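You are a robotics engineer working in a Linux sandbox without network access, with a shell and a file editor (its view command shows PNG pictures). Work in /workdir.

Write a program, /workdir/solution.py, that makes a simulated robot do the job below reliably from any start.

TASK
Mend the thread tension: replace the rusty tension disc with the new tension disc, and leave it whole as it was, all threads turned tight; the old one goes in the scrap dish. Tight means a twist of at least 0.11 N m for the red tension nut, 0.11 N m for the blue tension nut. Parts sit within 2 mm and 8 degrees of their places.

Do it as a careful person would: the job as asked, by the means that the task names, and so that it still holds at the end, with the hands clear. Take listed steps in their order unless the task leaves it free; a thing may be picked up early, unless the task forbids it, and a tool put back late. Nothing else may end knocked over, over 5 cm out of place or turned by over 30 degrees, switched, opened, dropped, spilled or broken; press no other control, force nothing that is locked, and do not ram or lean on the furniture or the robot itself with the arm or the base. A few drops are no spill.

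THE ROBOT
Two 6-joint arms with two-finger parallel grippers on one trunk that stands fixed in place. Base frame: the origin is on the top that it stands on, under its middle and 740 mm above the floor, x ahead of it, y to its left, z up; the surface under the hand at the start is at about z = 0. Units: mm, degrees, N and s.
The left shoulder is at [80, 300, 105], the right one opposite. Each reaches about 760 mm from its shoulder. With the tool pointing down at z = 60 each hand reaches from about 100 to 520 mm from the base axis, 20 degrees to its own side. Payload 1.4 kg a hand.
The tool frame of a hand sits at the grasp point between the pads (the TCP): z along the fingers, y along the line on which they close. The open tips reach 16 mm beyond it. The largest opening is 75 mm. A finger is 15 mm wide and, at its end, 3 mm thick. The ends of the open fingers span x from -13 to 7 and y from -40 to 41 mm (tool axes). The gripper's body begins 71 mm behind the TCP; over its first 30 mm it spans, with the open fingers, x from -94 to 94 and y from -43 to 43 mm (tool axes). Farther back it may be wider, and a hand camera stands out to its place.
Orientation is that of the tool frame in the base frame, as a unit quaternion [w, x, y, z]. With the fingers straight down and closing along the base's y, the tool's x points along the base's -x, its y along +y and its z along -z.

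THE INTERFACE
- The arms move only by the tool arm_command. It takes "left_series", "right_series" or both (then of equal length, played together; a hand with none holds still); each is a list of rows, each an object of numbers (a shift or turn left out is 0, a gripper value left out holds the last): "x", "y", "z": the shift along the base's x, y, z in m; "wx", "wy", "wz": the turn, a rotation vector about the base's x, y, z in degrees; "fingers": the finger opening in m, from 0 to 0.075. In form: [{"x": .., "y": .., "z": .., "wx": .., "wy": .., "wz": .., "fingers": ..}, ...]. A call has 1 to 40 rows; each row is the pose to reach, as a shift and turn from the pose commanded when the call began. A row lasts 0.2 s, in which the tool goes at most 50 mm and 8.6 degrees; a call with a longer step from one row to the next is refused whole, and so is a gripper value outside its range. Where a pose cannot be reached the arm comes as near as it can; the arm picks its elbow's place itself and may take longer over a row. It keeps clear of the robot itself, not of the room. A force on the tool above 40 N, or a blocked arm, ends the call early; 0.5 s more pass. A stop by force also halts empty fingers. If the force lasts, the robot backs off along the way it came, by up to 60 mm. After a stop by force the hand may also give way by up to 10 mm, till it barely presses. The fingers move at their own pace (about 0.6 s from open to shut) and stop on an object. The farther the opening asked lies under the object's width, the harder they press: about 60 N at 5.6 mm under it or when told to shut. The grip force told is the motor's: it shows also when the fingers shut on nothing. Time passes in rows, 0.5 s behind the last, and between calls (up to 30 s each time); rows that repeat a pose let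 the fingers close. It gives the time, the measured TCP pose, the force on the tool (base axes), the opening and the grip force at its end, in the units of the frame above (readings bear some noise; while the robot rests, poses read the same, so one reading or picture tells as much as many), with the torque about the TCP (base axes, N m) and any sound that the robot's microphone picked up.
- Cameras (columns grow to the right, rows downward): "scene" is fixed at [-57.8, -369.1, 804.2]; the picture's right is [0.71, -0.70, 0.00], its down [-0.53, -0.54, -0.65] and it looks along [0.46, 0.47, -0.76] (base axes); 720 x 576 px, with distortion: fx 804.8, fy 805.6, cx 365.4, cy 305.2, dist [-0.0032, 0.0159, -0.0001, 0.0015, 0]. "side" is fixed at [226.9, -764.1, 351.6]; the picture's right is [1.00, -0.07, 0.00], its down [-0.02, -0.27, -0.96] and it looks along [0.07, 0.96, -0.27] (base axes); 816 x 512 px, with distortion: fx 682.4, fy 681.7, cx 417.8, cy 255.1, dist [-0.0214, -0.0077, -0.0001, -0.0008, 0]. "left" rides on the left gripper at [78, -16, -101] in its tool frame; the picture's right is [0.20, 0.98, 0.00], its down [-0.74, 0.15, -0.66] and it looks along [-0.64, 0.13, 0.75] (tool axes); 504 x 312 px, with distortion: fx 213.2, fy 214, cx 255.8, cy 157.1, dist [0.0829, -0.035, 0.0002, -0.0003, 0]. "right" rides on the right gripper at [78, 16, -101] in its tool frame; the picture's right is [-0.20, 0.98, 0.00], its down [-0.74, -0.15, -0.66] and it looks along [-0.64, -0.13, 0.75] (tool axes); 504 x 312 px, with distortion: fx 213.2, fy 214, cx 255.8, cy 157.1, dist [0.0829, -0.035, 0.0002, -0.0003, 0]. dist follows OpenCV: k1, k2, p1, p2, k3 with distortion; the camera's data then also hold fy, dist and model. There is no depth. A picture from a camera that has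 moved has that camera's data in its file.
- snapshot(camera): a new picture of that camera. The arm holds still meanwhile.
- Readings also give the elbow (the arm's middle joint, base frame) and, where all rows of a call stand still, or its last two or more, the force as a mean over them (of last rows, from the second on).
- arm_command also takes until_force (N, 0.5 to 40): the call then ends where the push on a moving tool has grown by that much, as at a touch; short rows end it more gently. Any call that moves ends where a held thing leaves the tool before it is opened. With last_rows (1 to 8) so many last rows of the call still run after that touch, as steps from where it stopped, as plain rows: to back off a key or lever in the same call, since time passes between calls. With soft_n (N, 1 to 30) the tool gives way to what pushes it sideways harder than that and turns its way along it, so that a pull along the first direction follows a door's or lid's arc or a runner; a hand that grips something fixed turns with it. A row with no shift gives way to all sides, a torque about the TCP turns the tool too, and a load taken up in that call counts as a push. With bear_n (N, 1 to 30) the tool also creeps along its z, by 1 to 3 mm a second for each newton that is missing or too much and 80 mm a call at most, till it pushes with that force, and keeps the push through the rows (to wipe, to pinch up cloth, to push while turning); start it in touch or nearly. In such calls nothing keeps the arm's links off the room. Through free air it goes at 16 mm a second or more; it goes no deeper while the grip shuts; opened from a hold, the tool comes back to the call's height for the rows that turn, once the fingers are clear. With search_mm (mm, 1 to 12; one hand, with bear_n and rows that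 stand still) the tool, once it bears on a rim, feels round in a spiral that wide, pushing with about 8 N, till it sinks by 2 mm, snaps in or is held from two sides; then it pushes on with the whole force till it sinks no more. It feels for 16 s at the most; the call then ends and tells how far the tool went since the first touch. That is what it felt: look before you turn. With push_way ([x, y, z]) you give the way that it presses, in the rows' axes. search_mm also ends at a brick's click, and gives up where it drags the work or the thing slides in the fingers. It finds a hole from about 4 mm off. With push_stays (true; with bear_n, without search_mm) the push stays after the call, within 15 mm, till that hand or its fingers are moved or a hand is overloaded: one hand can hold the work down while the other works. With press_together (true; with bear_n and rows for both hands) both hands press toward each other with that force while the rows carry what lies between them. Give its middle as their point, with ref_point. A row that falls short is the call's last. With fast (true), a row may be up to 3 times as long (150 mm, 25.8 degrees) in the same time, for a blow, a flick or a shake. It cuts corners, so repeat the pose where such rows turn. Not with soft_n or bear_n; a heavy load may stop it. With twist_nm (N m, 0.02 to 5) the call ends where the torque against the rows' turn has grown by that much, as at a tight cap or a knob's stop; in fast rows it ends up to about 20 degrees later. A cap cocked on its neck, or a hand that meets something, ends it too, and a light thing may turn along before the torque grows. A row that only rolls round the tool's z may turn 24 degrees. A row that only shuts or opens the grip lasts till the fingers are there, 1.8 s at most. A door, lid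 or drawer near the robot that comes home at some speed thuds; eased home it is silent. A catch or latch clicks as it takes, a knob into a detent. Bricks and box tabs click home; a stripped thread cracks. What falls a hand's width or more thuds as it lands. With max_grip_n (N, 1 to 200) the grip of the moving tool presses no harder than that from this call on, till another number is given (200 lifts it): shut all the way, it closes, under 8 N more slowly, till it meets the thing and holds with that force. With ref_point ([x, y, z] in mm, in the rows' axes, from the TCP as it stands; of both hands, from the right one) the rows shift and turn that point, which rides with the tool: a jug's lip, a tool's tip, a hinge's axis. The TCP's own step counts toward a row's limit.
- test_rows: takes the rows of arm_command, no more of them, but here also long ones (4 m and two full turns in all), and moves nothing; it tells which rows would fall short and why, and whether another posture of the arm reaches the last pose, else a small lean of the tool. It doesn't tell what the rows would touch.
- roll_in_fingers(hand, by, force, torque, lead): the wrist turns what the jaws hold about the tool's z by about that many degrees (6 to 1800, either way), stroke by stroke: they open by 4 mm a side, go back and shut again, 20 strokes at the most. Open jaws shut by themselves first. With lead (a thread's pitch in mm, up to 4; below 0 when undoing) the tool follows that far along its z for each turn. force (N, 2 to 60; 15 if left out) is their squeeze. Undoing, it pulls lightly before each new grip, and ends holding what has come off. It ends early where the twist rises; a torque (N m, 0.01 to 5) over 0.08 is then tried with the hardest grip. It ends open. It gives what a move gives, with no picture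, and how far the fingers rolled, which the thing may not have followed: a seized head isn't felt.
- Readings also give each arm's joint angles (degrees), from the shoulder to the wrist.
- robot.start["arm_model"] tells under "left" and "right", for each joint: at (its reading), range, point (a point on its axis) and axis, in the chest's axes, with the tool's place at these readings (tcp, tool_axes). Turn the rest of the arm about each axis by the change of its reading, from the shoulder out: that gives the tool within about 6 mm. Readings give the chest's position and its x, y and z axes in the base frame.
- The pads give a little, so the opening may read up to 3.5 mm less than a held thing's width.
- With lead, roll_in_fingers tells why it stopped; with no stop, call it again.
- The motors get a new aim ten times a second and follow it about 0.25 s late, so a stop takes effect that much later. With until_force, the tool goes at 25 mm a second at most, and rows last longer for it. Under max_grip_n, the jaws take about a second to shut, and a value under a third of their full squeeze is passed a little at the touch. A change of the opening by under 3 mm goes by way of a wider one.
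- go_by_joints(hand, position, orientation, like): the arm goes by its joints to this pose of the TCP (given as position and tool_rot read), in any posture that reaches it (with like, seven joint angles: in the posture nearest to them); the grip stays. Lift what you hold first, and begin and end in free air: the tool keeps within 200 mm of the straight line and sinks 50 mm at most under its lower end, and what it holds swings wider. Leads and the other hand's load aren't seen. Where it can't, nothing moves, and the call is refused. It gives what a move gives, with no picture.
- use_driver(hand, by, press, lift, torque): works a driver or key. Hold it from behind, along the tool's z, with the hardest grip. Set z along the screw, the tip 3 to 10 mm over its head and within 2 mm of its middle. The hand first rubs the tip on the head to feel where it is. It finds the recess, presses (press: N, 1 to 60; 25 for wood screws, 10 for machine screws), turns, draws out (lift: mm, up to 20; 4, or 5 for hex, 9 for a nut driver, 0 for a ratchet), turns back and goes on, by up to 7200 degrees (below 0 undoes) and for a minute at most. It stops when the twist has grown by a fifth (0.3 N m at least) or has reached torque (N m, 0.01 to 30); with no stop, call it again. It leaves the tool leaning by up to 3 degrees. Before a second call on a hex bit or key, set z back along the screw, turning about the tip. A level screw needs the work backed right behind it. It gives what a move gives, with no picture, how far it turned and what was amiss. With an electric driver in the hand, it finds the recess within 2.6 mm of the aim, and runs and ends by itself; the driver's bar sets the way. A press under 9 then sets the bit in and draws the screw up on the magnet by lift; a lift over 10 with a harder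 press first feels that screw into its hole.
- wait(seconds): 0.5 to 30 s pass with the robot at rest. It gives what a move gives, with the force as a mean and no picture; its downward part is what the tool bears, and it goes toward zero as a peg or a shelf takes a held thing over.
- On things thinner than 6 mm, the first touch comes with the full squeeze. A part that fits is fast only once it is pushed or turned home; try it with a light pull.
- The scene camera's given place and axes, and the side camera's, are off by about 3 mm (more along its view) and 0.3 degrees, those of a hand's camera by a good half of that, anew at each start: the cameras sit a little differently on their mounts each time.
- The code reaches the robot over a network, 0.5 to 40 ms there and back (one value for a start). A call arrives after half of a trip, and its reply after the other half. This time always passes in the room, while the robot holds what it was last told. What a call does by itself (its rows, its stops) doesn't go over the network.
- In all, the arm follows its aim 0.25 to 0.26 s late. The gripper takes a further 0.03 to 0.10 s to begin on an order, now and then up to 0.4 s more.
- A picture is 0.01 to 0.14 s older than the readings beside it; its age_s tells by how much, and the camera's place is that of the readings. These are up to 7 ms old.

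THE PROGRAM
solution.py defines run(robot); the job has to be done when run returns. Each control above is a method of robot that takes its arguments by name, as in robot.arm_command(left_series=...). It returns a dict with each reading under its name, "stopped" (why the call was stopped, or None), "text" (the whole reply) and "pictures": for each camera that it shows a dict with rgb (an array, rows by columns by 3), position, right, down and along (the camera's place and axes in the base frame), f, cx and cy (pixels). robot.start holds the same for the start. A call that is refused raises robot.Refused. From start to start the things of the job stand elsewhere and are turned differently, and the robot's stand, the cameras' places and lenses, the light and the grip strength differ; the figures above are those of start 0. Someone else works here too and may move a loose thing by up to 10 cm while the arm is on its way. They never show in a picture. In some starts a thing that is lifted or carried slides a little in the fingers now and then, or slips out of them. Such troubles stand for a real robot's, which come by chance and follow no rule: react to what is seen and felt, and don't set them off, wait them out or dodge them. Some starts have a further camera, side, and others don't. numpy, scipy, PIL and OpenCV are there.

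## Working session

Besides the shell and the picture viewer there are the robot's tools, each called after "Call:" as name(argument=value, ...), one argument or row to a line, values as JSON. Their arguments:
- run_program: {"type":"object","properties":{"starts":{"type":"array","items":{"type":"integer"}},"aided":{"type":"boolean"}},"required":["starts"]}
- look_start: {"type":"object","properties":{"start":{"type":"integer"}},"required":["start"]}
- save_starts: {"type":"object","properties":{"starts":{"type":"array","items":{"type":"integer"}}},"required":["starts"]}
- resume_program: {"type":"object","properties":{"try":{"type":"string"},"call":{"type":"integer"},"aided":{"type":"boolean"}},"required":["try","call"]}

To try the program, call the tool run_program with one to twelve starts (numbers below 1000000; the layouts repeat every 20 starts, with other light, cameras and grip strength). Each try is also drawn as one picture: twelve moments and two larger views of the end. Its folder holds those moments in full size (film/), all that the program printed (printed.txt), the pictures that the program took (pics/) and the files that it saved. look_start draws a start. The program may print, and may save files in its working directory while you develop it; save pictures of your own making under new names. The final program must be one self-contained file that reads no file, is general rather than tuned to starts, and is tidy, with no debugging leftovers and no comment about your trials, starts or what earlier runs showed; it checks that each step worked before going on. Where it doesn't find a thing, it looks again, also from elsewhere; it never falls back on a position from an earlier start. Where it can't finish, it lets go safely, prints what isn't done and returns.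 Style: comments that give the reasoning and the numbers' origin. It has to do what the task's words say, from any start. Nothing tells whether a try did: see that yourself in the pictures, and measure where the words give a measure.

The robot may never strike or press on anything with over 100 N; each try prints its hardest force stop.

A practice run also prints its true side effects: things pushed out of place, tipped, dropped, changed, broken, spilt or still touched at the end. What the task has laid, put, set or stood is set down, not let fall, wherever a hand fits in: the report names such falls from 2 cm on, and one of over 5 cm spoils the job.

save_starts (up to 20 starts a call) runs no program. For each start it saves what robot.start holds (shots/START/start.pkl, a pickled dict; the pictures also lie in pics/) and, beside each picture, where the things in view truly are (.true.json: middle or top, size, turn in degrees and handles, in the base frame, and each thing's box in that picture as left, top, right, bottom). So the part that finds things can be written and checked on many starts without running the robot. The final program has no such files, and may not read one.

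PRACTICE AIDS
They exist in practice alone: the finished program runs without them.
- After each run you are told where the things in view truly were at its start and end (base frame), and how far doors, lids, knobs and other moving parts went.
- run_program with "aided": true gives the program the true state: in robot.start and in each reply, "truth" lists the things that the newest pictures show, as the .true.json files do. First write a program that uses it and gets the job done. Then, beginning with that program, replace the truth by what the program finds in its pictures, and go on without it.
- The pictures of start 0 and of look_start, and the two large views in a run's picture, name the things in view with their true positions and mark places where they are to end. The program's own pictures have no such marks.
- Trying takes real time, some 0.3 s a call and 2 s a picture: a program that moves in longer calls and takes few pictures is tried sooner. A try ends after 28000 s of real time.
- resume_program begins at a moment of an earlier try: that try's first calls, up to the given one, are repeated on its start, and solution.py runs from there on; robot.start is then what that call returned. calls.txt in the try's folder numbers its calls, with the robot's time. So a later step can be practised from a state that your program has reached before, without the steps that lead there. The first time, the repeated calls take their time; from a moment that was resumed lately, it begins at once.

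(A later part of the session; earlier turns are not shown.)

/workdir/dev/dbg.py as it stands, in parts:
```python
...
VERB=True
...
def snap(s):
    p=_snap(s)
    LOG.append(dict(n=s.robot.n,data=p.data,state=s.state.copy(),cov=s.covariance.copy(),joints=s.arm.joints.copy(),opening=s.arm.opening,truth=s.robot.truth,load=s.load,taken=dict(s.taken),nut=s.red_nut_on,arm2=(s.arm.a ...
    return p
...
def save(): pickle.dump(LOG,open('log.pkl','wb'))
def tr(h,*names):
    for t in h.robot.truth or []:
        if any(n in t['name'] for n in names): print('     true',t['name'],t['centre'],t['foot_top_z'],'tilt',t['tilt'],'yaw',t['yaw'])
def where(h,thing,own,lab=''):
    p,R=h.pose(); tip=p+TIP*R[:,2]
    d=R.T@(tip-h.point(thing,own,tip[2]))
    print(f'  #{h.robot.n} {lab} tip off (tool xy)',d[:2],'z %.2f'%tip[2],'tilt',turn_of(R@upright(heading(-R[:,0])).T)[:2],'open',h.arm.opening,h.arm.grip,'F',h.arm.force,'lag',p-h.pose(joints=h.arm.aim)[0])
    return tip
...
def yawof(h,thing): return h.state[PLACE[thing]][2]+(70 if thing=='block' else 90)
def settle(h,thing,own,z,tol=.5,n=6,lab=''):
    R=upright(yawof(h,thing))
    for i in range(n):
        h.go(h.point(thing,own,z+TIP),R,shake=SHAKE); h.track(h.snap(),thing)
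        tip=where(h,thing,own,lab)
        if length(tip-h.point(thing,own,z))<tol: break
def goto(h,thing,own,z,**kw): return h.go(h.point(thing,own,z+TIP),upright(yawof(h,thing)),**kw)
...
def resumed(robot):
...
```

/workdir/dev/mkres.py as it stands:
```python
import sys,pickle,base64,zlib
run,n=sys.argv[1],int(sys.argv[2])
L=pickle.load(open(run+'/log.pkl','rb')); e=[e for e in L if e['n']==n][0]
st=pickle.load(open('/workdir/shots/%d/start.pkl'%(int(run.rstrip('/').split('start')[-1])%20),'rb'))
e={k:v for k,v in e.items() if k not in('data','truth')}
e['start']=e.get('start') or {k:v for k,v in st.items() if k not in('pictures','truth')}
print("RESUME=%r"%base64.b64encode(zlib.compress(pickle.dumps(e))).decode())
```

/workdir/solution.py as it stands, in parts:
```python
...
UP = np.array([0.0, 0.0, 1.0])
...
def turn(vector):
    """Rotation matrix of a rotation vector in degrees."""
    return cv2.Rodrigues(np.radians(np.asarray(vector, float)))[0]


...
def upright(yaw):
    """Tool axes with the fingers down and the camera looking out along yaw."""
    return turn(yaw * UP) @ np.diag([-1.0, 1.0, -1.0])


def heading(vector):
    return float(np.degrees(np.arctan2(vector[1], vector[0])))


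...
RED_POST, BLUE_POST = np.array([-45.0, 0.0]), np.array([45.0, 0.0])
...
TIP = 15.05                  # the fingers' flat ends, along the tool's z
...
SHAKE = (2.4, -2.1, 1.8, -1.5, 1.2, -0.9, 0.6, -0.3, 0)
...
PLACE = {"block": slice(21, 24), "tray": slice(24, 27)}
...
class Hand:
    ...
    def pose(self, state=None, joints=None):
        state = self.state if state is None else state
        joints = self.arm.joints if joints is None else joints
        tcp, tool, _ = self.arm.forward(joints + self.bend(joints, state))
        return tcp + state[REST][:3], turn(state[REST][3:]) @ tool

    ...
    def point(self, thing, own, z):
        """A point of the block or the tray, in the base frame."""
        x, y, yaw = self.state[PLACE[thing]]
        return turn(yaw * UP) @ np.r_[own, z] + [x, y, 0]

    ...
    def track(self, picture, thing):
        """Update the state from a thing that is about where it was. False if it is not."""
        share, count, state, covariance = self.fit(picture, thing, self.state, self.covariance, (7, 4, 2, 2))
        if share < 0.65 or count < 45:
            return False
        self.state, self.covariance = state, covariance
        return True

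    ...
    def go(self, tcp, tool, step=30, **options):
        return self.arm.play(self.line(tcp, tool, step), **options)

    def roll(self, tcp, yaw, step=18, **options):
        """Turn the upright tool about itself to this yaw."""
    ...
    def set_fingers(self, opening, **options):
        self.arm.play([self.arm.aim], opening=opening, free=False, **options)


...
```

```bash
cd /workdir; cat runs/013*/printed.txt | cut -c1-430
```

```text
   >> 262 wait {'seconds': 0.5} | clock: 357.8 ; left_wrist_force: [0.1, -0.4, -1.5] ; left_mean force: [-0.17, 0.42, -1.29] ; left_ft_torque: [-0.02, -0.02, 0.03] ; left_opening: 30.8 ; left_finger_force: 16.5
=== offset 0 0
  #266  tip off (tool xy) [-0.31 -1.03] z 107.89 tilt [-0.09  0.11] open 30.2 54.4 F [ 0.6 -0.9  0.6] lag [ 0.36 -0.95 -0.16]
  #268  tip off (tool xy) [ 0.56 -0.06] z 108.25 tilt [-0.11  0.03] open 30.2 54.3 F [ 0.8 -1.2 -0.1] lag [-0.21  0.37  0.56]
  #270  tip off (tool xy) [-0.03  0.31] z 108.09 tilt [-0.09 -0.09] open 30.2 54.9 F [ 2.4 -1.3  0.6] lag [-0.02  0.17  0.18]
  #271 descent tip off (tool xy) [-0.03  0.19] z 101.20 tilt [-0.09 -0.09] open 30.2 54.5 F [ 0.8 -1.4  1.1] lag [-0.16  0.18  0.8 ]
       T [250.0, 82.0, 103.0] [101.0, 105.0] tilt 0
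=== offset 1 0
  #275  tip off (tool xy) [-0.83  0.07] z 108.31 tilt [-0.15 -0.23] open 30.2 54.4 F [-1.  -0.6  0.8] lag [0.54 0.01 0.48]
  #277  tip off (tool xy) [0.44 0.72] z 107.43 tilt [0.2 0.1] open 30.2 55.2 F [ 0.5 -1.7  0.5] lag [-0.31  0.62 -0.38]
  #279  tip off (tool xy) [0.27 0.64] z 107.76 tilt [ 0.18 -0.03] open 30.2 55.3 F [ 0.4 -0.2  0. ] lag [-0.44  0.35 -0.14]
  #280 descent tip off (tool xy) [ 0.36 -0.08] z 100.32 tilt [-0.06 -0.23] open 30.2 55.1 F [ 0.6 -1.5  1.6] lag [ 0.36 -0.17 -0.08]
       T [249.0, 82.0, 102.0] [100.0, 104.0] tilt 0
=== offset -1 0
  #284  tip off (tool xy) [ 0.74 -0.22] z 107.30 tilt [0.13 0.1 ] open 30.2 54.7 F [ 1.  -1.2  0.4] lag [-0.68  0.1  -0.48]
  #286  tip off (tool xy) [0.43 0.35] z 107.69 tilt [0.07 0.05] open 30.2 55.2 F [ 1.4 -1.8  0.1] lag [ 0.06  1.   -0.06]
  #287 descent tip off (tool xy) [-2.43 -0.91] z 104.03 tilt [-0.29 -0.14] open 30.2 55.0 F [ 1.9 -3.1  4.1] lag [ 1.08 -1.02  3.63]
       T [251.0, 81.0, 106.0] [104.0, 108.0] tilt 1
  #289 shake tip off (tool xy) [-3.2  -2.22] z 104.10 tilt [-0.66 -0.33] open 30.2 54.2 F [ 1.4 -1.6  1.4] lag [ 1.64 -2.31  3.2 ]
       T [253.0, 79.0, 106.0] [104.0, 108.0] tilt 1
   >> 291 ['the left tool went since the first touch: [-0.5, 0.3, -0.1]']
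chest axes: [[1.0, 0.0, 0.0], [0.0, 1.0, 0.0], [0.0, 0.0, 1.0]] 408.0
  #291 search tip off (tool xy) [-1.68 -3.39] z 103.90 tilt [ 0.56 -0.35] open 30.2 55.2 F [-1.8  2.9  4.6] lag [0. 0. 0.]
       T [252.0, 80.0, 106.0] [104.0, 108.0] tilt 1
=== offset 1.7 0
  #295  tip off (tool xy) [-1.69 -6.29] z 104.44 tilt [-0.84 -0.08] open 30.2 54.6 F [ 1.1 -1.2  0.7] lag [ 1.51 -4.98 -3.31]
  #297  tip off (tool xy) [2.1  0.05] z 105.37 tilt [0.63 0.6 ] open 30.2 54.6 F [ 2.  -1.9  0.4] lag [-1.27  0.49 -2.43]
  #299  tip off (tool xy) [2.42 0.74] z 106.63 tilt [0.46 0.24] open 30.2 55.2 F [0.  0.4 0.5] lag [-2.24  0.65 -1.19]
  #300 descent tip off (tool xy) [2.92 0.4 ] z 104.10 tilt [0.03 0.41] open 30.2 54.9 F [ 1.  -1.5  4.6] lag [-1.23  0.51  3.7 ]
       T [247.0, 82.0, 106.0] [104.0, 108.0] tilt 0
  #302 shake tip off (tool xy) [0.8  0.13] z 101.33 tilt [ 0.08 -0.17] open 30.2 54.7 F [ 0.2  0.2 -0.1] lag [ 0.68 -0.03  0.43]
       T [249.0, 81.0, 103.0] [101.0, 105.0] tilt 0
=== offset -1.7 0
  #306  tip off (tool xy) [1.59 0.85] z 106.49 tilt [0.36 0.35] open 30.2 54.6 F [-0.8 -0.2 -0.3] lag [-1.15  0.9  -1.21]
  #308  tip off (tool xy) [0.63 0.44] z 106.96 tilt [0.2  0.01] open 30.2 54.9 F [ 0.8 -0.3  0.3] lag [-0.67  0.45 -1.02]
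  #310  tip off (tool xy) [0.24 0.43] z 107.49 tilt [0.13 0.21] open 30.2 54.6 F [ 0.7 -0.4 -0.3] lag [-0.37  0.36 -0.51]
  #311 descent tip off (tool xy) [-2.55 -0.3 ] z 104.11 tilt [-0.14 -0.22] open 30.2 54.7 F [ 2.1 -2.4  5.2] lag [ 0.54 -0.39  3.71]
       T [252.0, 81.0, 106.0] [104.0, 108.0] tilt 0
  #313 shake tip off (tool xy) [-3.82 -0.96] z 104.24 tilt [-0.49 -0.29] open 30.2 54.4 F [-0.1 -0.5  2.4] lag [ 1.71 -1.11  3.34]
       T [253.0, 80.0, 106.0] [104.0, 108.0] tilt 1
   >> 315 ['the left tool went since the first touch: [0.0, 1.7, 0.0]']
chest axes: [[1.0, 0.0, 0.0001], [0.0, 1.0, 0.0], [-0.0001, 0.0, 1.0]] 452.4
  #315 search tip off (tool xy) [-2.27 -1.06] z 103.90 tilt [-0.01 -0.58] open 30.2 55.2 F [-1.7  3.5  5.3] lag [0. 0. 0.]
       T [253.0, 82.0, 106.0] [104.0, 108.0] tilt 1
=== offset 0 1.7
  #319  tip off (tool xy) [-0.34 -6.69] z 104.38 tilt [-0.46  0.45] open 30.2 54.9 F [0.2 0.8 1.7] lag [ 0.62 -4.97 -3.33]
  #321  tip off (tool xy) [ 0.75 -0.91] z 104.14 tilt [0.6  0.53] open 30.2 54.7 F [-0.8 -0.7  0.6] lag [-0.39 -0.7  -3.54]
  #323  tip off (tool xy) [0.4  0.08] z 104.07 tilt [0.55 0.63] open 30.2 55.0 F [ 2.2 -1.8  0.5] lag [-0.26 -0.05 -3.89]
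  #324 descent tip off (tool xy) [0.42 0.96] z 97.02 tilt [0.2  0.56] open 30.2 54.6 F [ 0.5 -2.2  1.3] lag [-0.57 -0.73 -3.38]
       T [249.0, 82.0, 99.0] [97.0, 101.0] tilt 1
=== offset 2.7 0
  #328  tip off (tool xy) [0.98 1.77] z 104.91 tilt [0.82 0.33] open 30.2 55.0 F [ 2.2 -0.2  0. ] lag [-1.    1.15 -2.67]
  #330  tip off (tool xy) [1.07 1.04] z 105.96 tilt [0.49 0.18] open 30.2 54.8 F [-0.6  0.   0.2] lag [-1.2   0.93 -2.14]
  #332  tip off (tool xy) [ 0.3 -0. ] z 106.47 tilt [0.34 0.14] open 30.2 55.2 F [0.6 0.3 0.3] lag [ 0.08  0.15 -1.43]
  #333 descent tip off (tool xy) [2.66 0.57] z 104.16 tilt [ 0.1  -0.06] open 30.2 55.2 F [ 2.7 -0.7  8.2] lag [-0.08  0.53  3.76]
       T [246.0, 82.0, 106.0] [104.0, 108.0] tilt 0
  #335 shake tip off (tool xy) [ 2.56 -0.41] z 104.10 tilt [-0.26 -0.15] open 30.2 54.8 F [ 1.5 -1.1  4. ] lag [-0.14 -0.35  3.2 ]
       T [247.0, 81.0, 106.0] [104.0, 108.0] tilt 0
   >> 337 arm_command {'bear_n': 3, 'search_mm': 4} | clock: 486.8 ; left_wrist_force: [0.4, 0.0, 1.1] ; left_mean force: [0.87, -0.8, 3.98] ; left_ft_torque: [0.01, -0.04, 0.01] ; left_opening: 30.2 ; left_finger_force: 54.4 ; the left tool went since the first touch: [1.9, 0.8, -44.3] ; stopped in row 2 (left hand): it sank and bears again, or is held from two sides; the commanded pose is now the measured one
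stopped in row 2 (left hand): it sank and bears again, or is held from two sides; the commanded pose is now the measured one 486.8
  #337 search tip off (tool xy) [ 0.89 -0.2 ] z 60.10 tilt [-1.28 -0.39] open 30.2 54.4 F [0.4 0.  1.1] lag [0. 0. 0.]
=== offset -2.7 0
  #341  tip off (tool xy) [-0.96 -0.05] z 107.76 tilt [ 0.33 -0.31] open 30.2 54.8 F [ 2.7 -0.4  0.5] lag [ 0.67 -0.18 -0.32]
  #343  tip off (tool xy) [ 0.55 -0.29] z 108.22 tilt [ 0.08 -0.04] open 30.2 54.9 F [1.2 0.4 0.9] lag [-0.52 -0.02  0.44]
  #345  tip off (tool xy) [ 0.22 -0.1 ] z 108.28 tilt [-0.01 -0.06] open 30.2 54.6 F [ 0.2 -0.2  0.5] lag [-0.15  0.03  0.32]
  #346 descent tip off (tool xy) [-3.24  0.21] z 103.86 tilt [-0.25 -0.26] open 30.2 54.7 F [ 2.1 -2.8  6.4] lag [0.3  0.19 3.46]
       T [252.0, 81.0, 106.0] [104.0, 108.0] tilt 1
  #348 shake tip off (tool xy) [-3.09 -0.65] z 104.36 tilt [-0.5  -0.24] open 30.2 54.5 F [ 1.3 -0.8  2.4] lag [ 0.04 -0.58  3.46]
       T [252.0, 81.0, 106.0] [104.0, 108.0] tilt 1
   >> 350 ['the left tool went since the first touch: [-0.8, 1.1, 0.0]']
chest axes: [[1.0, 0.0, 0.0], [0.0, 1.0, 0.0], [0.0, 0.0, 1.0]] 520.4
  #350 search tip off (tool xy) [-1.34 -0.84] z 103.90 tilt [ 0.4  -0.91] open 30.2 55.2 F [-1.   4.5  4.5] lag [0. 0. 0.]
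       T [252.0, 82.0, 106.0] [104.0, 108.0] tilt 1
```

```bash
cd /workdir && cat > dev/e10.py <<'EOF'
def run(robot):
    global VERB
    robot,h=resumed(robot); a=h.arm; VERB=False
    own=RED_POST; under=1.2
    z=[98-under]; P=lambda dz=0:h.point('block',own,z[0]+dz+TIP); mid=heading(P()-a.points[0])
    def tq(lab): 
        r=robot.r.wait(seconds=.5); robot.n+=1; print('   ',lab,'tq',a.reply['left_ft_torque'],r['left_ft_torque'],'q6 lag %.1f'%(a.command-a.joints)[5],'q6 %.1f'%a.joints[5],'z %.1f'%(h.pose()[0][2]-TIP),'grip',a.grip,a.reply['clock'])
    R=upright(yawof(h,'block')); B=turn(-h.state[PLACE['block']][2]*UP)
    off=(B@upright(mid+112)@[0,0,0])[:2]
    o=RED_POST+(B@R@[-2.,0,0])[:2]
    settle(h,'block',o,108-under,.6,4)
    goto(h,'block',o,96-under,step=1.5,free=False); where(h,'block',RED_POST,'descent'); h.snap(); tr(h,'red tension')
    h.set_fingers(38); h.roll(P(),mid+112,shake=SHAKE); h.track(h.snap(),'block'); tr(h,'red tension')
    for i in range(14):
        h.set_fingers(0,max_grip_n=12)
        z[0]=max(z[0]-.62,92-under)
        ok=h.roll(P(-2 if i<2 else 0),mid-112,free=False,twist_nm=.15); tq(f'stroke {i} {ok}')
        h.snap(); tr(h,'red tension')
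        if not ok: break
        h.set_fingers(38); h.roll(P(),mid+112,shake=SHAKE)
    def test(nm):
        h.set_fingers(38); h.roll(P(),mid+40,shake=SHAKE); h.go(P(),upright(mid+40),shake=SHAKE); h.track(h.snap(),'block'); tr(h,nm); tq('open')
        y=mid+40
        for g in(8,12,20,200):
            h.set_fingers(0,max_grip_n=g)
            for d in(1,1,1,1,2,4):
                y-=d; h.roll(P(),y,step=2,free=False); tq(f'grip {g} yaw {y-mid:.0f}')
            h.snap(); tr(h,nm)
            h.set_fingers(38); h.go(P(),upright(y),shake=SHAKE)
    test('red tension')
    goto(h,'block',RED_POST,118); own=BLUE_POST; mid=heading(P()-a.points[0])
    goto(h,'block',own,118); h.track(h.snap(),'block'); goto(h,'block',own,92,step=5)
    test('blue tension')
    save()
EOF
python3 dev/mkres.py runs/011_start13 95 > /tmp/res.py; cat src/[a-d]_*.py dev/dbg.py /tmp/res.py dev/e10.py > solution.py
```

```text
(no output)
```

Call:
resume_program(
  try="011_start13",
  call=95,
  aided=true,
)

```text
start 13: the program ran to its end; ended at 423 s after 210 calls; force stops 0; side effects: none; picture: runs/014_start13/film.png
truly, at the start (base frame, mm): tension block middle [262.0, 38.0, 52.0], turned -74.0 degrees; felt pad middle [249.0, 82.0, 54.0], turned -74.0 degrees; tension disc middle [231.0, 201.0, 22.0], turned -85.0 degrees; tension disc middle [249.0, 82.0, 61.0], turned -74.0 degrees; felt pad middle [249.0, 82.0, 65.0], turned -74.0 degrees; spring cup middle [249.0, 82.0, 70.0], turned -74.0 degrees; cone spring middle [249.0, 82.0, 79.0], turned -74.0 degrees; stop washer middle [249.0, 82.0, 90.0], turned -74.0 degrees; felt pad middle [274.0, -5.0, 54.0], turned -74.0 degrees; tension disc middle [274.0, -5.0, 58.0], turned -74.0 degrees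; tension disc middle [274.0, -5.0, 61.0], turned -74.0 degrees; felt pad middle [274.0, -5.0, 65.0], turned -74.0 degrees; spring cup middle [274.0, -5.0, 71.0], turned -74.0 degrees; cone spring middle [274.0, -5.0, 79.0], turned -74.0 degrees; stop washer middle [274.0, -5.0, 90.0], turned -74.0 degrees; red tension nut middle [249.0, 82.0, 100.0], turned -74.0 degrees
truly, at the end (base frame, mm): tension block middle [262.0, 38.0, 52.0], turned -74.0 degrees; felt pad middle [249.0, 82.0, 54.0], turned -74.0 degrees; tension disc middle [231.0, 201.0, 22.0], turned -85.0 degrees; tension disc middle [249.0, 82.0, 61.0], turned -74.0 degrees; felt pad middle [249.0, 82.0, 65.0], turned -74.0 degrees; spring cup middle [249.0, 82.0, 70.0], turned -74.0 degrees; cone spring middle [249.0, 82.0, 79.0], turned -74.0 degrees; stop washer middle [249.0, 82.0, 90.0], turned -74.0 degrees; felt pad middle [274.0, -5.0, 54.0], turned -74.0 degrees; tension disc middle [274.0, -5.0, 58.0], turned -74.0 degrees; tension disc middle [274.0, -5.0, 61.0], turned -74.0 degrees; felt pad middle [274.0, -5.0, 65.0], turned -74.0 degrees; spring cup middle [274.0, -5.0, 71.0], turned -74.0 degrees; cone spring middle [274.0, -5.0, 79.0], turned -75.0 degrees; stop washer middle [274.0, -5.0, 90.0], turned -75.0 degrees; red tension nut middle [249.0, 82.0, 100.0], turned -78.0 degrees
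91.2 grip 0.1 359.4
    grip 8 yaw 39 tq [0.14, 0.03, 0.06] [0.0, 0.0, 0.08] q6 lag -2.6 q6 36.1 z 91.3 grip 10.6 363.0
    grip 8 yaw 38 tq [0.1, -0.01, 0.08] [-0.07, 0.02, 0.08] q6 lag -2.5 q6 35.1 z 91.4 grip 10.7 364.8
    grip 8 yaw 37 tq [0.15, -0.02, 0.15] [0.05, 0.04, 0.08] q6 lag -2.7 q6 34.3 z 91.4 grip 10.2 366.6
    grip 8 yaw 36 tq [-0.01, -0.03, 0.13] [0.02, -0.01, 0.08] q6 lag -2.8 q6 33.6 z 91.3 grip 11.2 368.3
    grip 8 yaw 34 tq [0.1, -0.02, 0.08] [0.1, 0.0, 0.08] q6 lag -2.8 q6 31.7 z 91.3 grip 10.1 370.1
    grip 8 yaw 30 tq [0.12, 0.04, 0.06] [0.01, 0.01, 0.12] q6 lag -2.8 q6 28.1 z 91.2 grip 10.5 372.0
    grip 12 yaw 29 tq [-0.02, -0.03, 0.04] [-0.07, -0.01, 0.1] q6 lag -2.6 q6 27.0 z 92.4 grip 10.9 378.6
    grip 12 yaw 28 tq [0.09, -0.05, 0.11] [0.06, 0.02, 0.1] q6 lag -2.7 q6 26.2 z 92.5 grip 10.5 380.3
    grip 12 yaw 27 tq [0.11, 0.02, 0.07] [-0.01, 0.05, 0.11] q6 lag -2.8 q6 25.4 z 92.5 grip 11.1 382.1
    grip 12 yaw 26 tq [0.08, -0.01, 0.07] [-0.04, -0.01, 0.13] q6 lag -2.5 q6 24.2 z 92.4 grip 10.7 383.8
    grip 12 yaw 24 tq [0.14, 0.0, 0.1] [0.04, 0.01, 0.09] q6 lag -2.5 q6 22.4 z 92.3 grip 10.0 385.6
    grip 12 yaw 20 tq [0.1, 0.0, 0.09] [-0.1, 0.04, 0.08] q6 lag -2.4 q6 18.8 z 92.3 grip 8.5 387.5
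    grip 20 yaw 19 tq [-0.11, 0.07, 0.12] [-0.08, -0.06, 0.12] q6 lag -2.5 q6 17.9 z 90.9 grip 16.9 394.5
    grip 20 yaw 18 tq [0.11, -0.05, 0.14] [-0.12, 0.07, 0.14] q6 lag -2.6 q6 17.1 z 90.7 grip 17.2 396.2
    grip 20 yaw 17 tq [-0.05, -0.02, 0.12] [-0.04, -0.02, 0.12] q6 lag -2.6 q6 16.2 z 90.9 grip 17.5 397.9
    grip 20 yaw 16 tq [0.11, -0.01, 0.1] [0.15, 0.01, 0.12] q6 lag -2.8 q6 15.6 z 90.8 grip 16.7 399.7
    grip 20 yaw 14 tq [0.13, -0.02, 0.15] [0.01, 0.0, 0.1] q6 lag -2.6 q6 13.6 z 90.8 grip 17.2 401.4
    grip 20 yaw 10 tq [0.03, 0.06, 0.18] [0.02, -0.03, 0.13] q6 lag -2.9 q6 10.3 z 91.0 grip 16.7 403.4
    grip 200 yaw 9 tq [0.15, -0.08, 0.04] [0.08, -0.07, 0.08] q6 lag -2.5 q6 8.9 z 90.8 grip 56.0 409.8
    grip 200 yaw 8 tq [0.14, -0.11, 0.19] [0.13, -0.12, 0.15] q6 lag -2.9 q6 8.5 z 90.7 grip 56.0 411.6
    grip 200 yaw 7 tq [0.18, -0.13, 0.16] [0.13, -0.12, 0.11] q6 lag -3.0 q6 7.7 z 90.9 grip 56.1 413.3
    grip 200 yaw 6 tq [0.1, -0.22, 0.16] [0.1, -0.18, 0.14] q6 lag -3.1 q6 6.8 z 90.8 grip 56.0 415.1
    grip 200 yaw 4 tq [0.18, -0.24, 0.2] [0.15, -0.21, 0.14] q6 lag -3.2 q6 5.2 z 90.8 grip 55.9 416.8
    grip 200 yaw 0 tq [0.12, -0.27, 0.2] [0.09, -0.22, 0.18] q6 lag -3.5 q6 1.9 z 90.8 grip 56.2 418.8
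```

```bash
cd /workdir; cat runs/014*/printed.txt | cut -c1-430
```

```text
   >> 96 wait {'seconds': 0.5} | clock: 150.4 ; left_wrist_force: [-1.6, 2.1, -1.8] ; left_mean force: [-1.69, 1.77, -1.35] ; left_ft_torque: [0.01, 0.02, 0.05] ; left_opening: 23.8 ; left_finger_force: 14.0
  #98  tip off (tool xy) [-1.15 -2.04] z 106.25 tilt [0.31 0.44] open 23.8 14.3 F [-0.1  0.3  0.1] lag [ 0.02 -2.03 -0.7 ]
  #100  tip off (tool xy) [-0.43 -0.37] z 106.74 tilt [-0.09 -0.02] open 23.8 13.3 F [-0.8 -0.1 -0.4] lag [ 0.36 -0.12 -0.42]
  #101 descent tip off (tool xy) [-3.35 -0.22] z 96.73 tilt [-0.13 -0.36] open 23.8 14.3 F [ 2.2 -1.5  2.9] lag [ 1.19 -0.39  1.93]
     true red tension nut [249.0, 82.0, 105.0] [98.0, 113.0] tilt 0 yaw -77.0
     true red tension nut [249.0, 82.0, 106.0] [98.0, 113.0] tilt 0 yaw -77.0
    stroke 0 True tq [-0.09, -0.06, 0.07] [0.0, 0.01, 0.01] q6 lag -0.7 q6 -103.9 z 96.0 grip 9.2 166.6
     true red tension nut [249.0, 82.0, 105.0] [97.0, 112.0] tilt 0 yaw 61.0
    stroke 1 True tq [-0.15, -0.02, 0.07] [-0.01, 0.0, 0.04] q6 lag -0.8 q6 -103.8 z 96.3 grip 10.2 178.3
     true red tension nut [249.0, 82.0, 104.0] [97.0, 112.0] tilt 0 yaw -164.0
    stroke 2 True tq [-0.19, -0.05, 0.09] [0.02, -0.05, 0.05] q6 lag -0.8 q6 -103.8 z 96.1 grip 15.0 190.5
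     true red tension nut [249.0, 82.0, 104.0] [96.0, 111.0] tilt 0 yaw -26.0
    stroke 3 True tq [-0.03, 0.09, 0.05] [0.0, 0.06, 0.06] q6 lag -1.0 q6 -103.6 z 95.6 grip 9.8 202.5
     true red tension nut [249.0, 82.0, 103.0] [96.0, 111.0] tilt 0 yaw 109.0
    stroke 4 True tq [-0.02, 0.14, 0.07] [0.06, 0.09, 0.04] q6 lag -0.6 q6 -104.0 z 94.3 grip 12.0 215.5
     true red tension nut [249.0, 82.0, 102.0] [95.0, 110.0] tilt 0 yaw -115.0
    stroke 5 True tq [-0.13, 0.0, 0.08] [0.0, 0.0, 0.07] q6 lag -0.9 q6 -103.7 z 94.1 grip 9.1 226.8
     true red tension nut [249.0, 82.0, 102.0] [94.0, 109.0] tilt 0 yaw 20.0
    stroke 6 True tq [0.0, 0.14, 0.06] [-0.02, 0.07, 0.07] q6 lag -0.7 q6 -104.0 z 93.6 grip 16.6 238.7
     true red tension nut [249.0, 82.0, 101.0] [94.0, 109.0] tilt 0 yaw 156.0
    stroke 7 True tq [-0.14, -0.08, 0.05] [0.01, -0.04, 0.03] q6 lag -0.6 q6 -104.0 z 93.1 grip 9.4 250.9
     true red tension nut [249.0, 82.0, 101.0] [93.0, 108.0] tilt 0 yaw -67.0
    stroke 8 True tq [0.03, 0.13, 0.07] [0.03, 0.08, 0.03] q6 lag -0.9 q6 -103.8 z 92.4 grip 14.9 263.5
     true red tension nut [249.0, 82.0, 100.0] [92.0, 107.0] tilt 0 yaw 69.0
   >> 161 arm_command {'fast': True, 'twist_nm': 0.15} | clock: 276.1 ; left_wrist_force: [0.2, 1.3, 0.2] ; left_ft_torque: [0.09, 0.12, -0.17] ; left_opening: 24.2 ; left_finger_force: 10.0 ; stopped in row 13 (left hand): the torque grew by the amount asked; the commanded pose is now the measured one
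    stroke 9 False tq [0.09, 0.12, -0.17] [0.04, 0.01, -0.12] q6 lag 0.0 q6 -81.7 z 91.5 grip 10.0 276.1
     true red tension nut [249.0, 82.0, 100.0] [92.0, 107.0] tilt 0 yaw -66.0
     true red tension nut [249.0, 82.0, 100.0] [92.0, 107.0] tilt 0 yaw -66.0
    open tq [0.02, 0.0, -0.02] [0.0, 0.01, 0.0] q6 lag -1.5 q6 34.6 z 91.4 grip 0.0 284.7
    grip 8 yaw 39 tq [0.08, 0.04, 0.09] [0.07, 0.06, 0.09] q6 lag -2.7 q6 34.4 z 91.6 grip 11.7 288.3
    grip 8 yaw 38 tq [0.08, 0.01, 0.14] [0.08, 0.0, 0.14] q6 lag -2.6 q6 33.5 z 91.6 grip 12.1 290.0
    grip 8 yaw 37 tq [0.07, -0.02, 0.11] [0.02, -0.04, 0.16] q6 lag -2.9 q6 32.8 z 91.6 grip 12.3 291.8
    grip 8 yaw 36 tq [-0.03, 0.0, 0.14] [0.0, 0.03, 0.07] q6 lag -2.9 q6 31.9 z 91.5 grip 12.3 293.5
    grip 8 yaw 34 tq [0.15, 0.02, 0.1] [0.07, 0.0, 0.13] q6 lag -2.5 q6 29.8 z 91.5 grip 11.9 295.2
    grip 8 yaw 30 tq [0.02, 0.0, 0.1] [-0.05, 0.03, 0.08] q6 lag -2.3 q6 26.1 z 91.4 grip 10.5 297.2
     true red tension nut [249.0, 82.0, 100.0] [92.0, 107.0] tilt 0 yaw -66.0
    grip 12 yaw 29 tq [-0.03, 0.03, 0.08] [0.06, 0.0, 0.03] q6 lag -2.2 q6 25.1 z 90.2 grip 14.9 303.8
    grip 12 yaw 28 tq [-0.02, 0.01, 0.09] [0.17, 0.02, 0.06] q6 lag -2.2 q6 24.2 z 90.1 grip 14.7 305.5
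    grip 12 yaw 27 tq [0.06, 0.0, 0.11] [-0.01, 0.08, 0.09] q6 lag -2.6 q6 23.7 z 90.1 grip 14.4 307.2
    grip 12 yaw 26 tq [-0.08, -0.01, 0.1] [-0.04, -0.01, 0.08] q6 lag -2.6 q6 22.9 z 90.2 grip 14.3 309.0
    grip 12 yaw 24 tq [-0.1, -0.04, 0.15] [-0.09, -0.04, 0.1] q6 lag -2.8 q6 21.3 z 90.3 grip 14.5 310.8
    grip 12 yaw 20 tq [0.03, -0.07, 0.14] [-0.06, 0.0, 0.14] q6 lag -2.9 q6 18.0 z 90.6 grip 14.5 312.7
     true red tension nut [249.0, 82.0, 100.0] [92.0, 107.0] tilt 0 yaw -72.0
    grip 20 yaw 19 tq [-0.01, 0.01, 0.22] [-0.04, 0.0, 0.18] q6 lag -2.5 q6 16.7 z 90.7 grip 16.1 319.1
    grip 20 yaw 18 tq [-0.01, 0.0, 0.19] [-0.06, 0.01, 0.2] q6 lag -2.8 q6 16.0 z 90.7 grip 16.6 320.9
    grip 20 yaw 17 tq [-0.04, 0.01, 0.18] [-0.06, -0.02, 0.19] q6 lag -3.0 q6 15.4 z 90.6 grip 16.1 322.6
    grip 20 yaw 16 tq [-0.09, -0.04, 0.18] [-0.09, 0.03, 0.21] q6 lag -2.8 q6 14.3 z 90.6 grip 15.9 324.4
    grip 20 yaw 14 tq [-0.05, 0.07, 0.17] [-0.11, 0.08, 0.22] q6 lag -2.8 q6 12.6 z 90.7 grip 16.3 326.1
    grip 20 yaw 10 tq [-0.01, 0.07, 0.26] [-0.04, 0.09, 0.23] q6 lag -3.3 q6 9.7 z 90.7 grip 16.6 328.1
     true red tension nut [249.0, 82.0, 100.0] [92.0, 107.0] tilt 0 yaw -78.0
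    grip 200 yaw 9 tq [0.09, -0.07, 0.26] [0.01, 0.0, 0.15] q6 lag -2.6 q6 8.0 z 91.0 grip 56.4 334.7
    grip 200 yaw 8 tq [0.2, -0.07, 0.3] [0.0, 0.01, 0.28] q6 lag -3.5 q6 8.0 z 91.0 grip 55.6 336.5
    grip 200 yaw 7 tq [0.06, -0.26, 0.5] [0.14, -0.22, 0.43] q6 lag -4.1 q6 7.8 z 91.0 grip 56.2 338.2
    grip 200 yaw 6 tq [0.02, -0.18, 0.49] [0.09, -0.26, 0.42] q6 lag -4.8 q6 7.6 z 91.0 grip 55.6 340.0
    grip 200 yaw 4 tq [-0.08, -0.05, 0.78] [-0.07, -0.05, 0.69] q6 lag -6.1 q6 7.1 z 91.1 grip 56.2 341.8
    grip 200 yaw 0 tq [-0.09, -0.05, 0.92] [-0.07, -0.06, 0.89] q6 lag -7.0 q6 4.6 z 91.0 grip 56.6 343.8
     true red tension nut [249.0, 82.0, 100.0] [92.0, 107.0] tilt 0 yaw -78.0
    open tq [-0.02, -0.02, 0.0] [0.02, -0.02, -0.03] q6 lag -1.5 q6 36.4 z 91.2 grip 0.1 359.4
    grip 8 yaw 39 tq [0.14, 0.03, 0.06] [0.0, 0.0, 0.08] q6 lag -2.6 q6 36.1 z 91.3 grip 10.6 363.0
    grip 8 yaw 38 tq [0.1, -0.01, 0.08] [-0.07, 0.02, 0.08] q6 lag -2.5 q6 35.1 z 91.4 grip 10.7 364.8
    grip 8 yaw 37 tq [0.15, -0.02, 0.15] [0.05, 0.04, 0.08] q6 lag -2.7 q6 34.3 z 91.4 grip 10.2 366.6
    grip 8 yaw 36 tq [-0.01, -0.03, 0.13] [0.02, -0.01, 0.08] q6 lag -2.8 q6 33.6 z 91.3 grip 11.2 368.3
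    grip 8 yaw 34 tq [0.1, -0.02, 0.08] [0.1, 0.0, 0.08] q6 lag -2.8 q6 31.7 z 91.3 grip 10.1 370.1
    grip 8 yaw 30 tq [0.12, 0.04, 0.06] [0.01, 0.01, 0.12] q6 lag -2.8 q6 28.1 z 91.2 grip 10.5 372.0
    grip 12 yaw 29 tq [-0.02, -0.03, 0.04] [-0.07, -0.01, 0.1] q6 lag -2.6 q6 27.0 z 92.4 grip 10.9 378.6
    grip 12 yaw 28 tq [0.09, -0.05, 0.11] [0.06, 0.02, 0.1] q6 lag -2.7 q6 26.2 z 92.5 grip 10.5 380.3
    grip 12 yaw 27 tq [0.11, 0.02, 0.07] [-0.01, 0.05, 0.11] q6 lag -2.8 q6 25.4 z 92.5 grip 11.1 382.1
    grip 12 yaw 26 tq [0.08, -0.01, 0.07] [-0.04, -0.01, 0.13] q6 lag -2.5 q6 24.2 z 92.4 grip 10.7 383.8
    grip 12 yaw 24 tq [0.14, 0.0, 0.1] [0.04, 0.01, 0.09] q6 lag -2.5 q6 22.4 z 92.3 grip 10.0 385.6
    grip 12 yaw 20 tq [0.1, 0.0, 0.09] [-0.1, 0.04, 0.08] q6 lag -2.4 q6 18.8 z 92.3 grip 8.5 387.5
    grip 20 yaw 19 tq [-0.11, 0.07, 0.12] [-0.08, -0.06, 0.12] q6 lag -2.5 q6 17.9 z 90.9 grip 16.9 394.5
    grip 20 yaw 18 tq [0.11, -0.05, 0.14] [-0.12, 0.07, 0.14] q6 lag -2.6 q6 17.1 z 90.7 grip 17.2 396.2
    grip 20 yaw 17 tq [-0.05, -0.02, 0.12] [-0.04, -0.02, 0.12] q6 lag -2.6 q6 16.2 z 90.9 grip 17.5 397.9
    grip 20 yaw 16 tq [0.11, -0.01, 0.1] [0.15, 0.01, 0.12] q6 lag -2.8 q6 15.6 z 90.8 grip 16.7 399.7
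    grip 20 yaw 14 tq [0.13, -0.02, 0.15] [0.01, 0.0, 0.1] q6 lag -2.6 q6 13.6 z 90.8 grip 17.2 401.4
    grip 20 yaw 10 tq [0.03, 0.06, 0.18] [0.02, -0.03, 0.13] q6 lag -2.9 q6 10.3 z 91.0 grip 16.7 403.4
    grip 200 yaw 9 tq [0.15, -0.08, 0.04] [0.08, -0.07, 0.08] q6 lag -2.5 q6 8.9 z 90.8 grip 56.0 409.8
    grip 200 yaw 8 tq [0.14, -0.11, 0.19] [0.13, -0.12, 0.15] q6 lag -2.9 q6 8.5 z 90.7 grip 56.0 411.6
    grip 200 yaw 7 tq [0.18, -0.13, 0.16] [0.13, -0.12, 0.11] q6 lag -3.0 q6 7.7 z 90.9 grip 56.1 413.3
    grip 200 yaw 6 tq [0.1, -0.22, 0.16] [0.1, -0.18, 0.14] q6 lag -3.1 q6 6.8 z 90.8 grip 56.0 415.1
    grip 200 yaw 4 tq [0.18, -0.24, 0.2] [0.15, -0.21, 0.14] q6 lag -3.2 q6 5.2 z 90.8 grip 55.9 416.8
    grip 200 yaw 0 tq [0.12, -0.27, 0.2] [0.09, -0.22, 0.18] q6 lag -3.5 q6 1.9 z 90.8 grip 56.2 418.8
```

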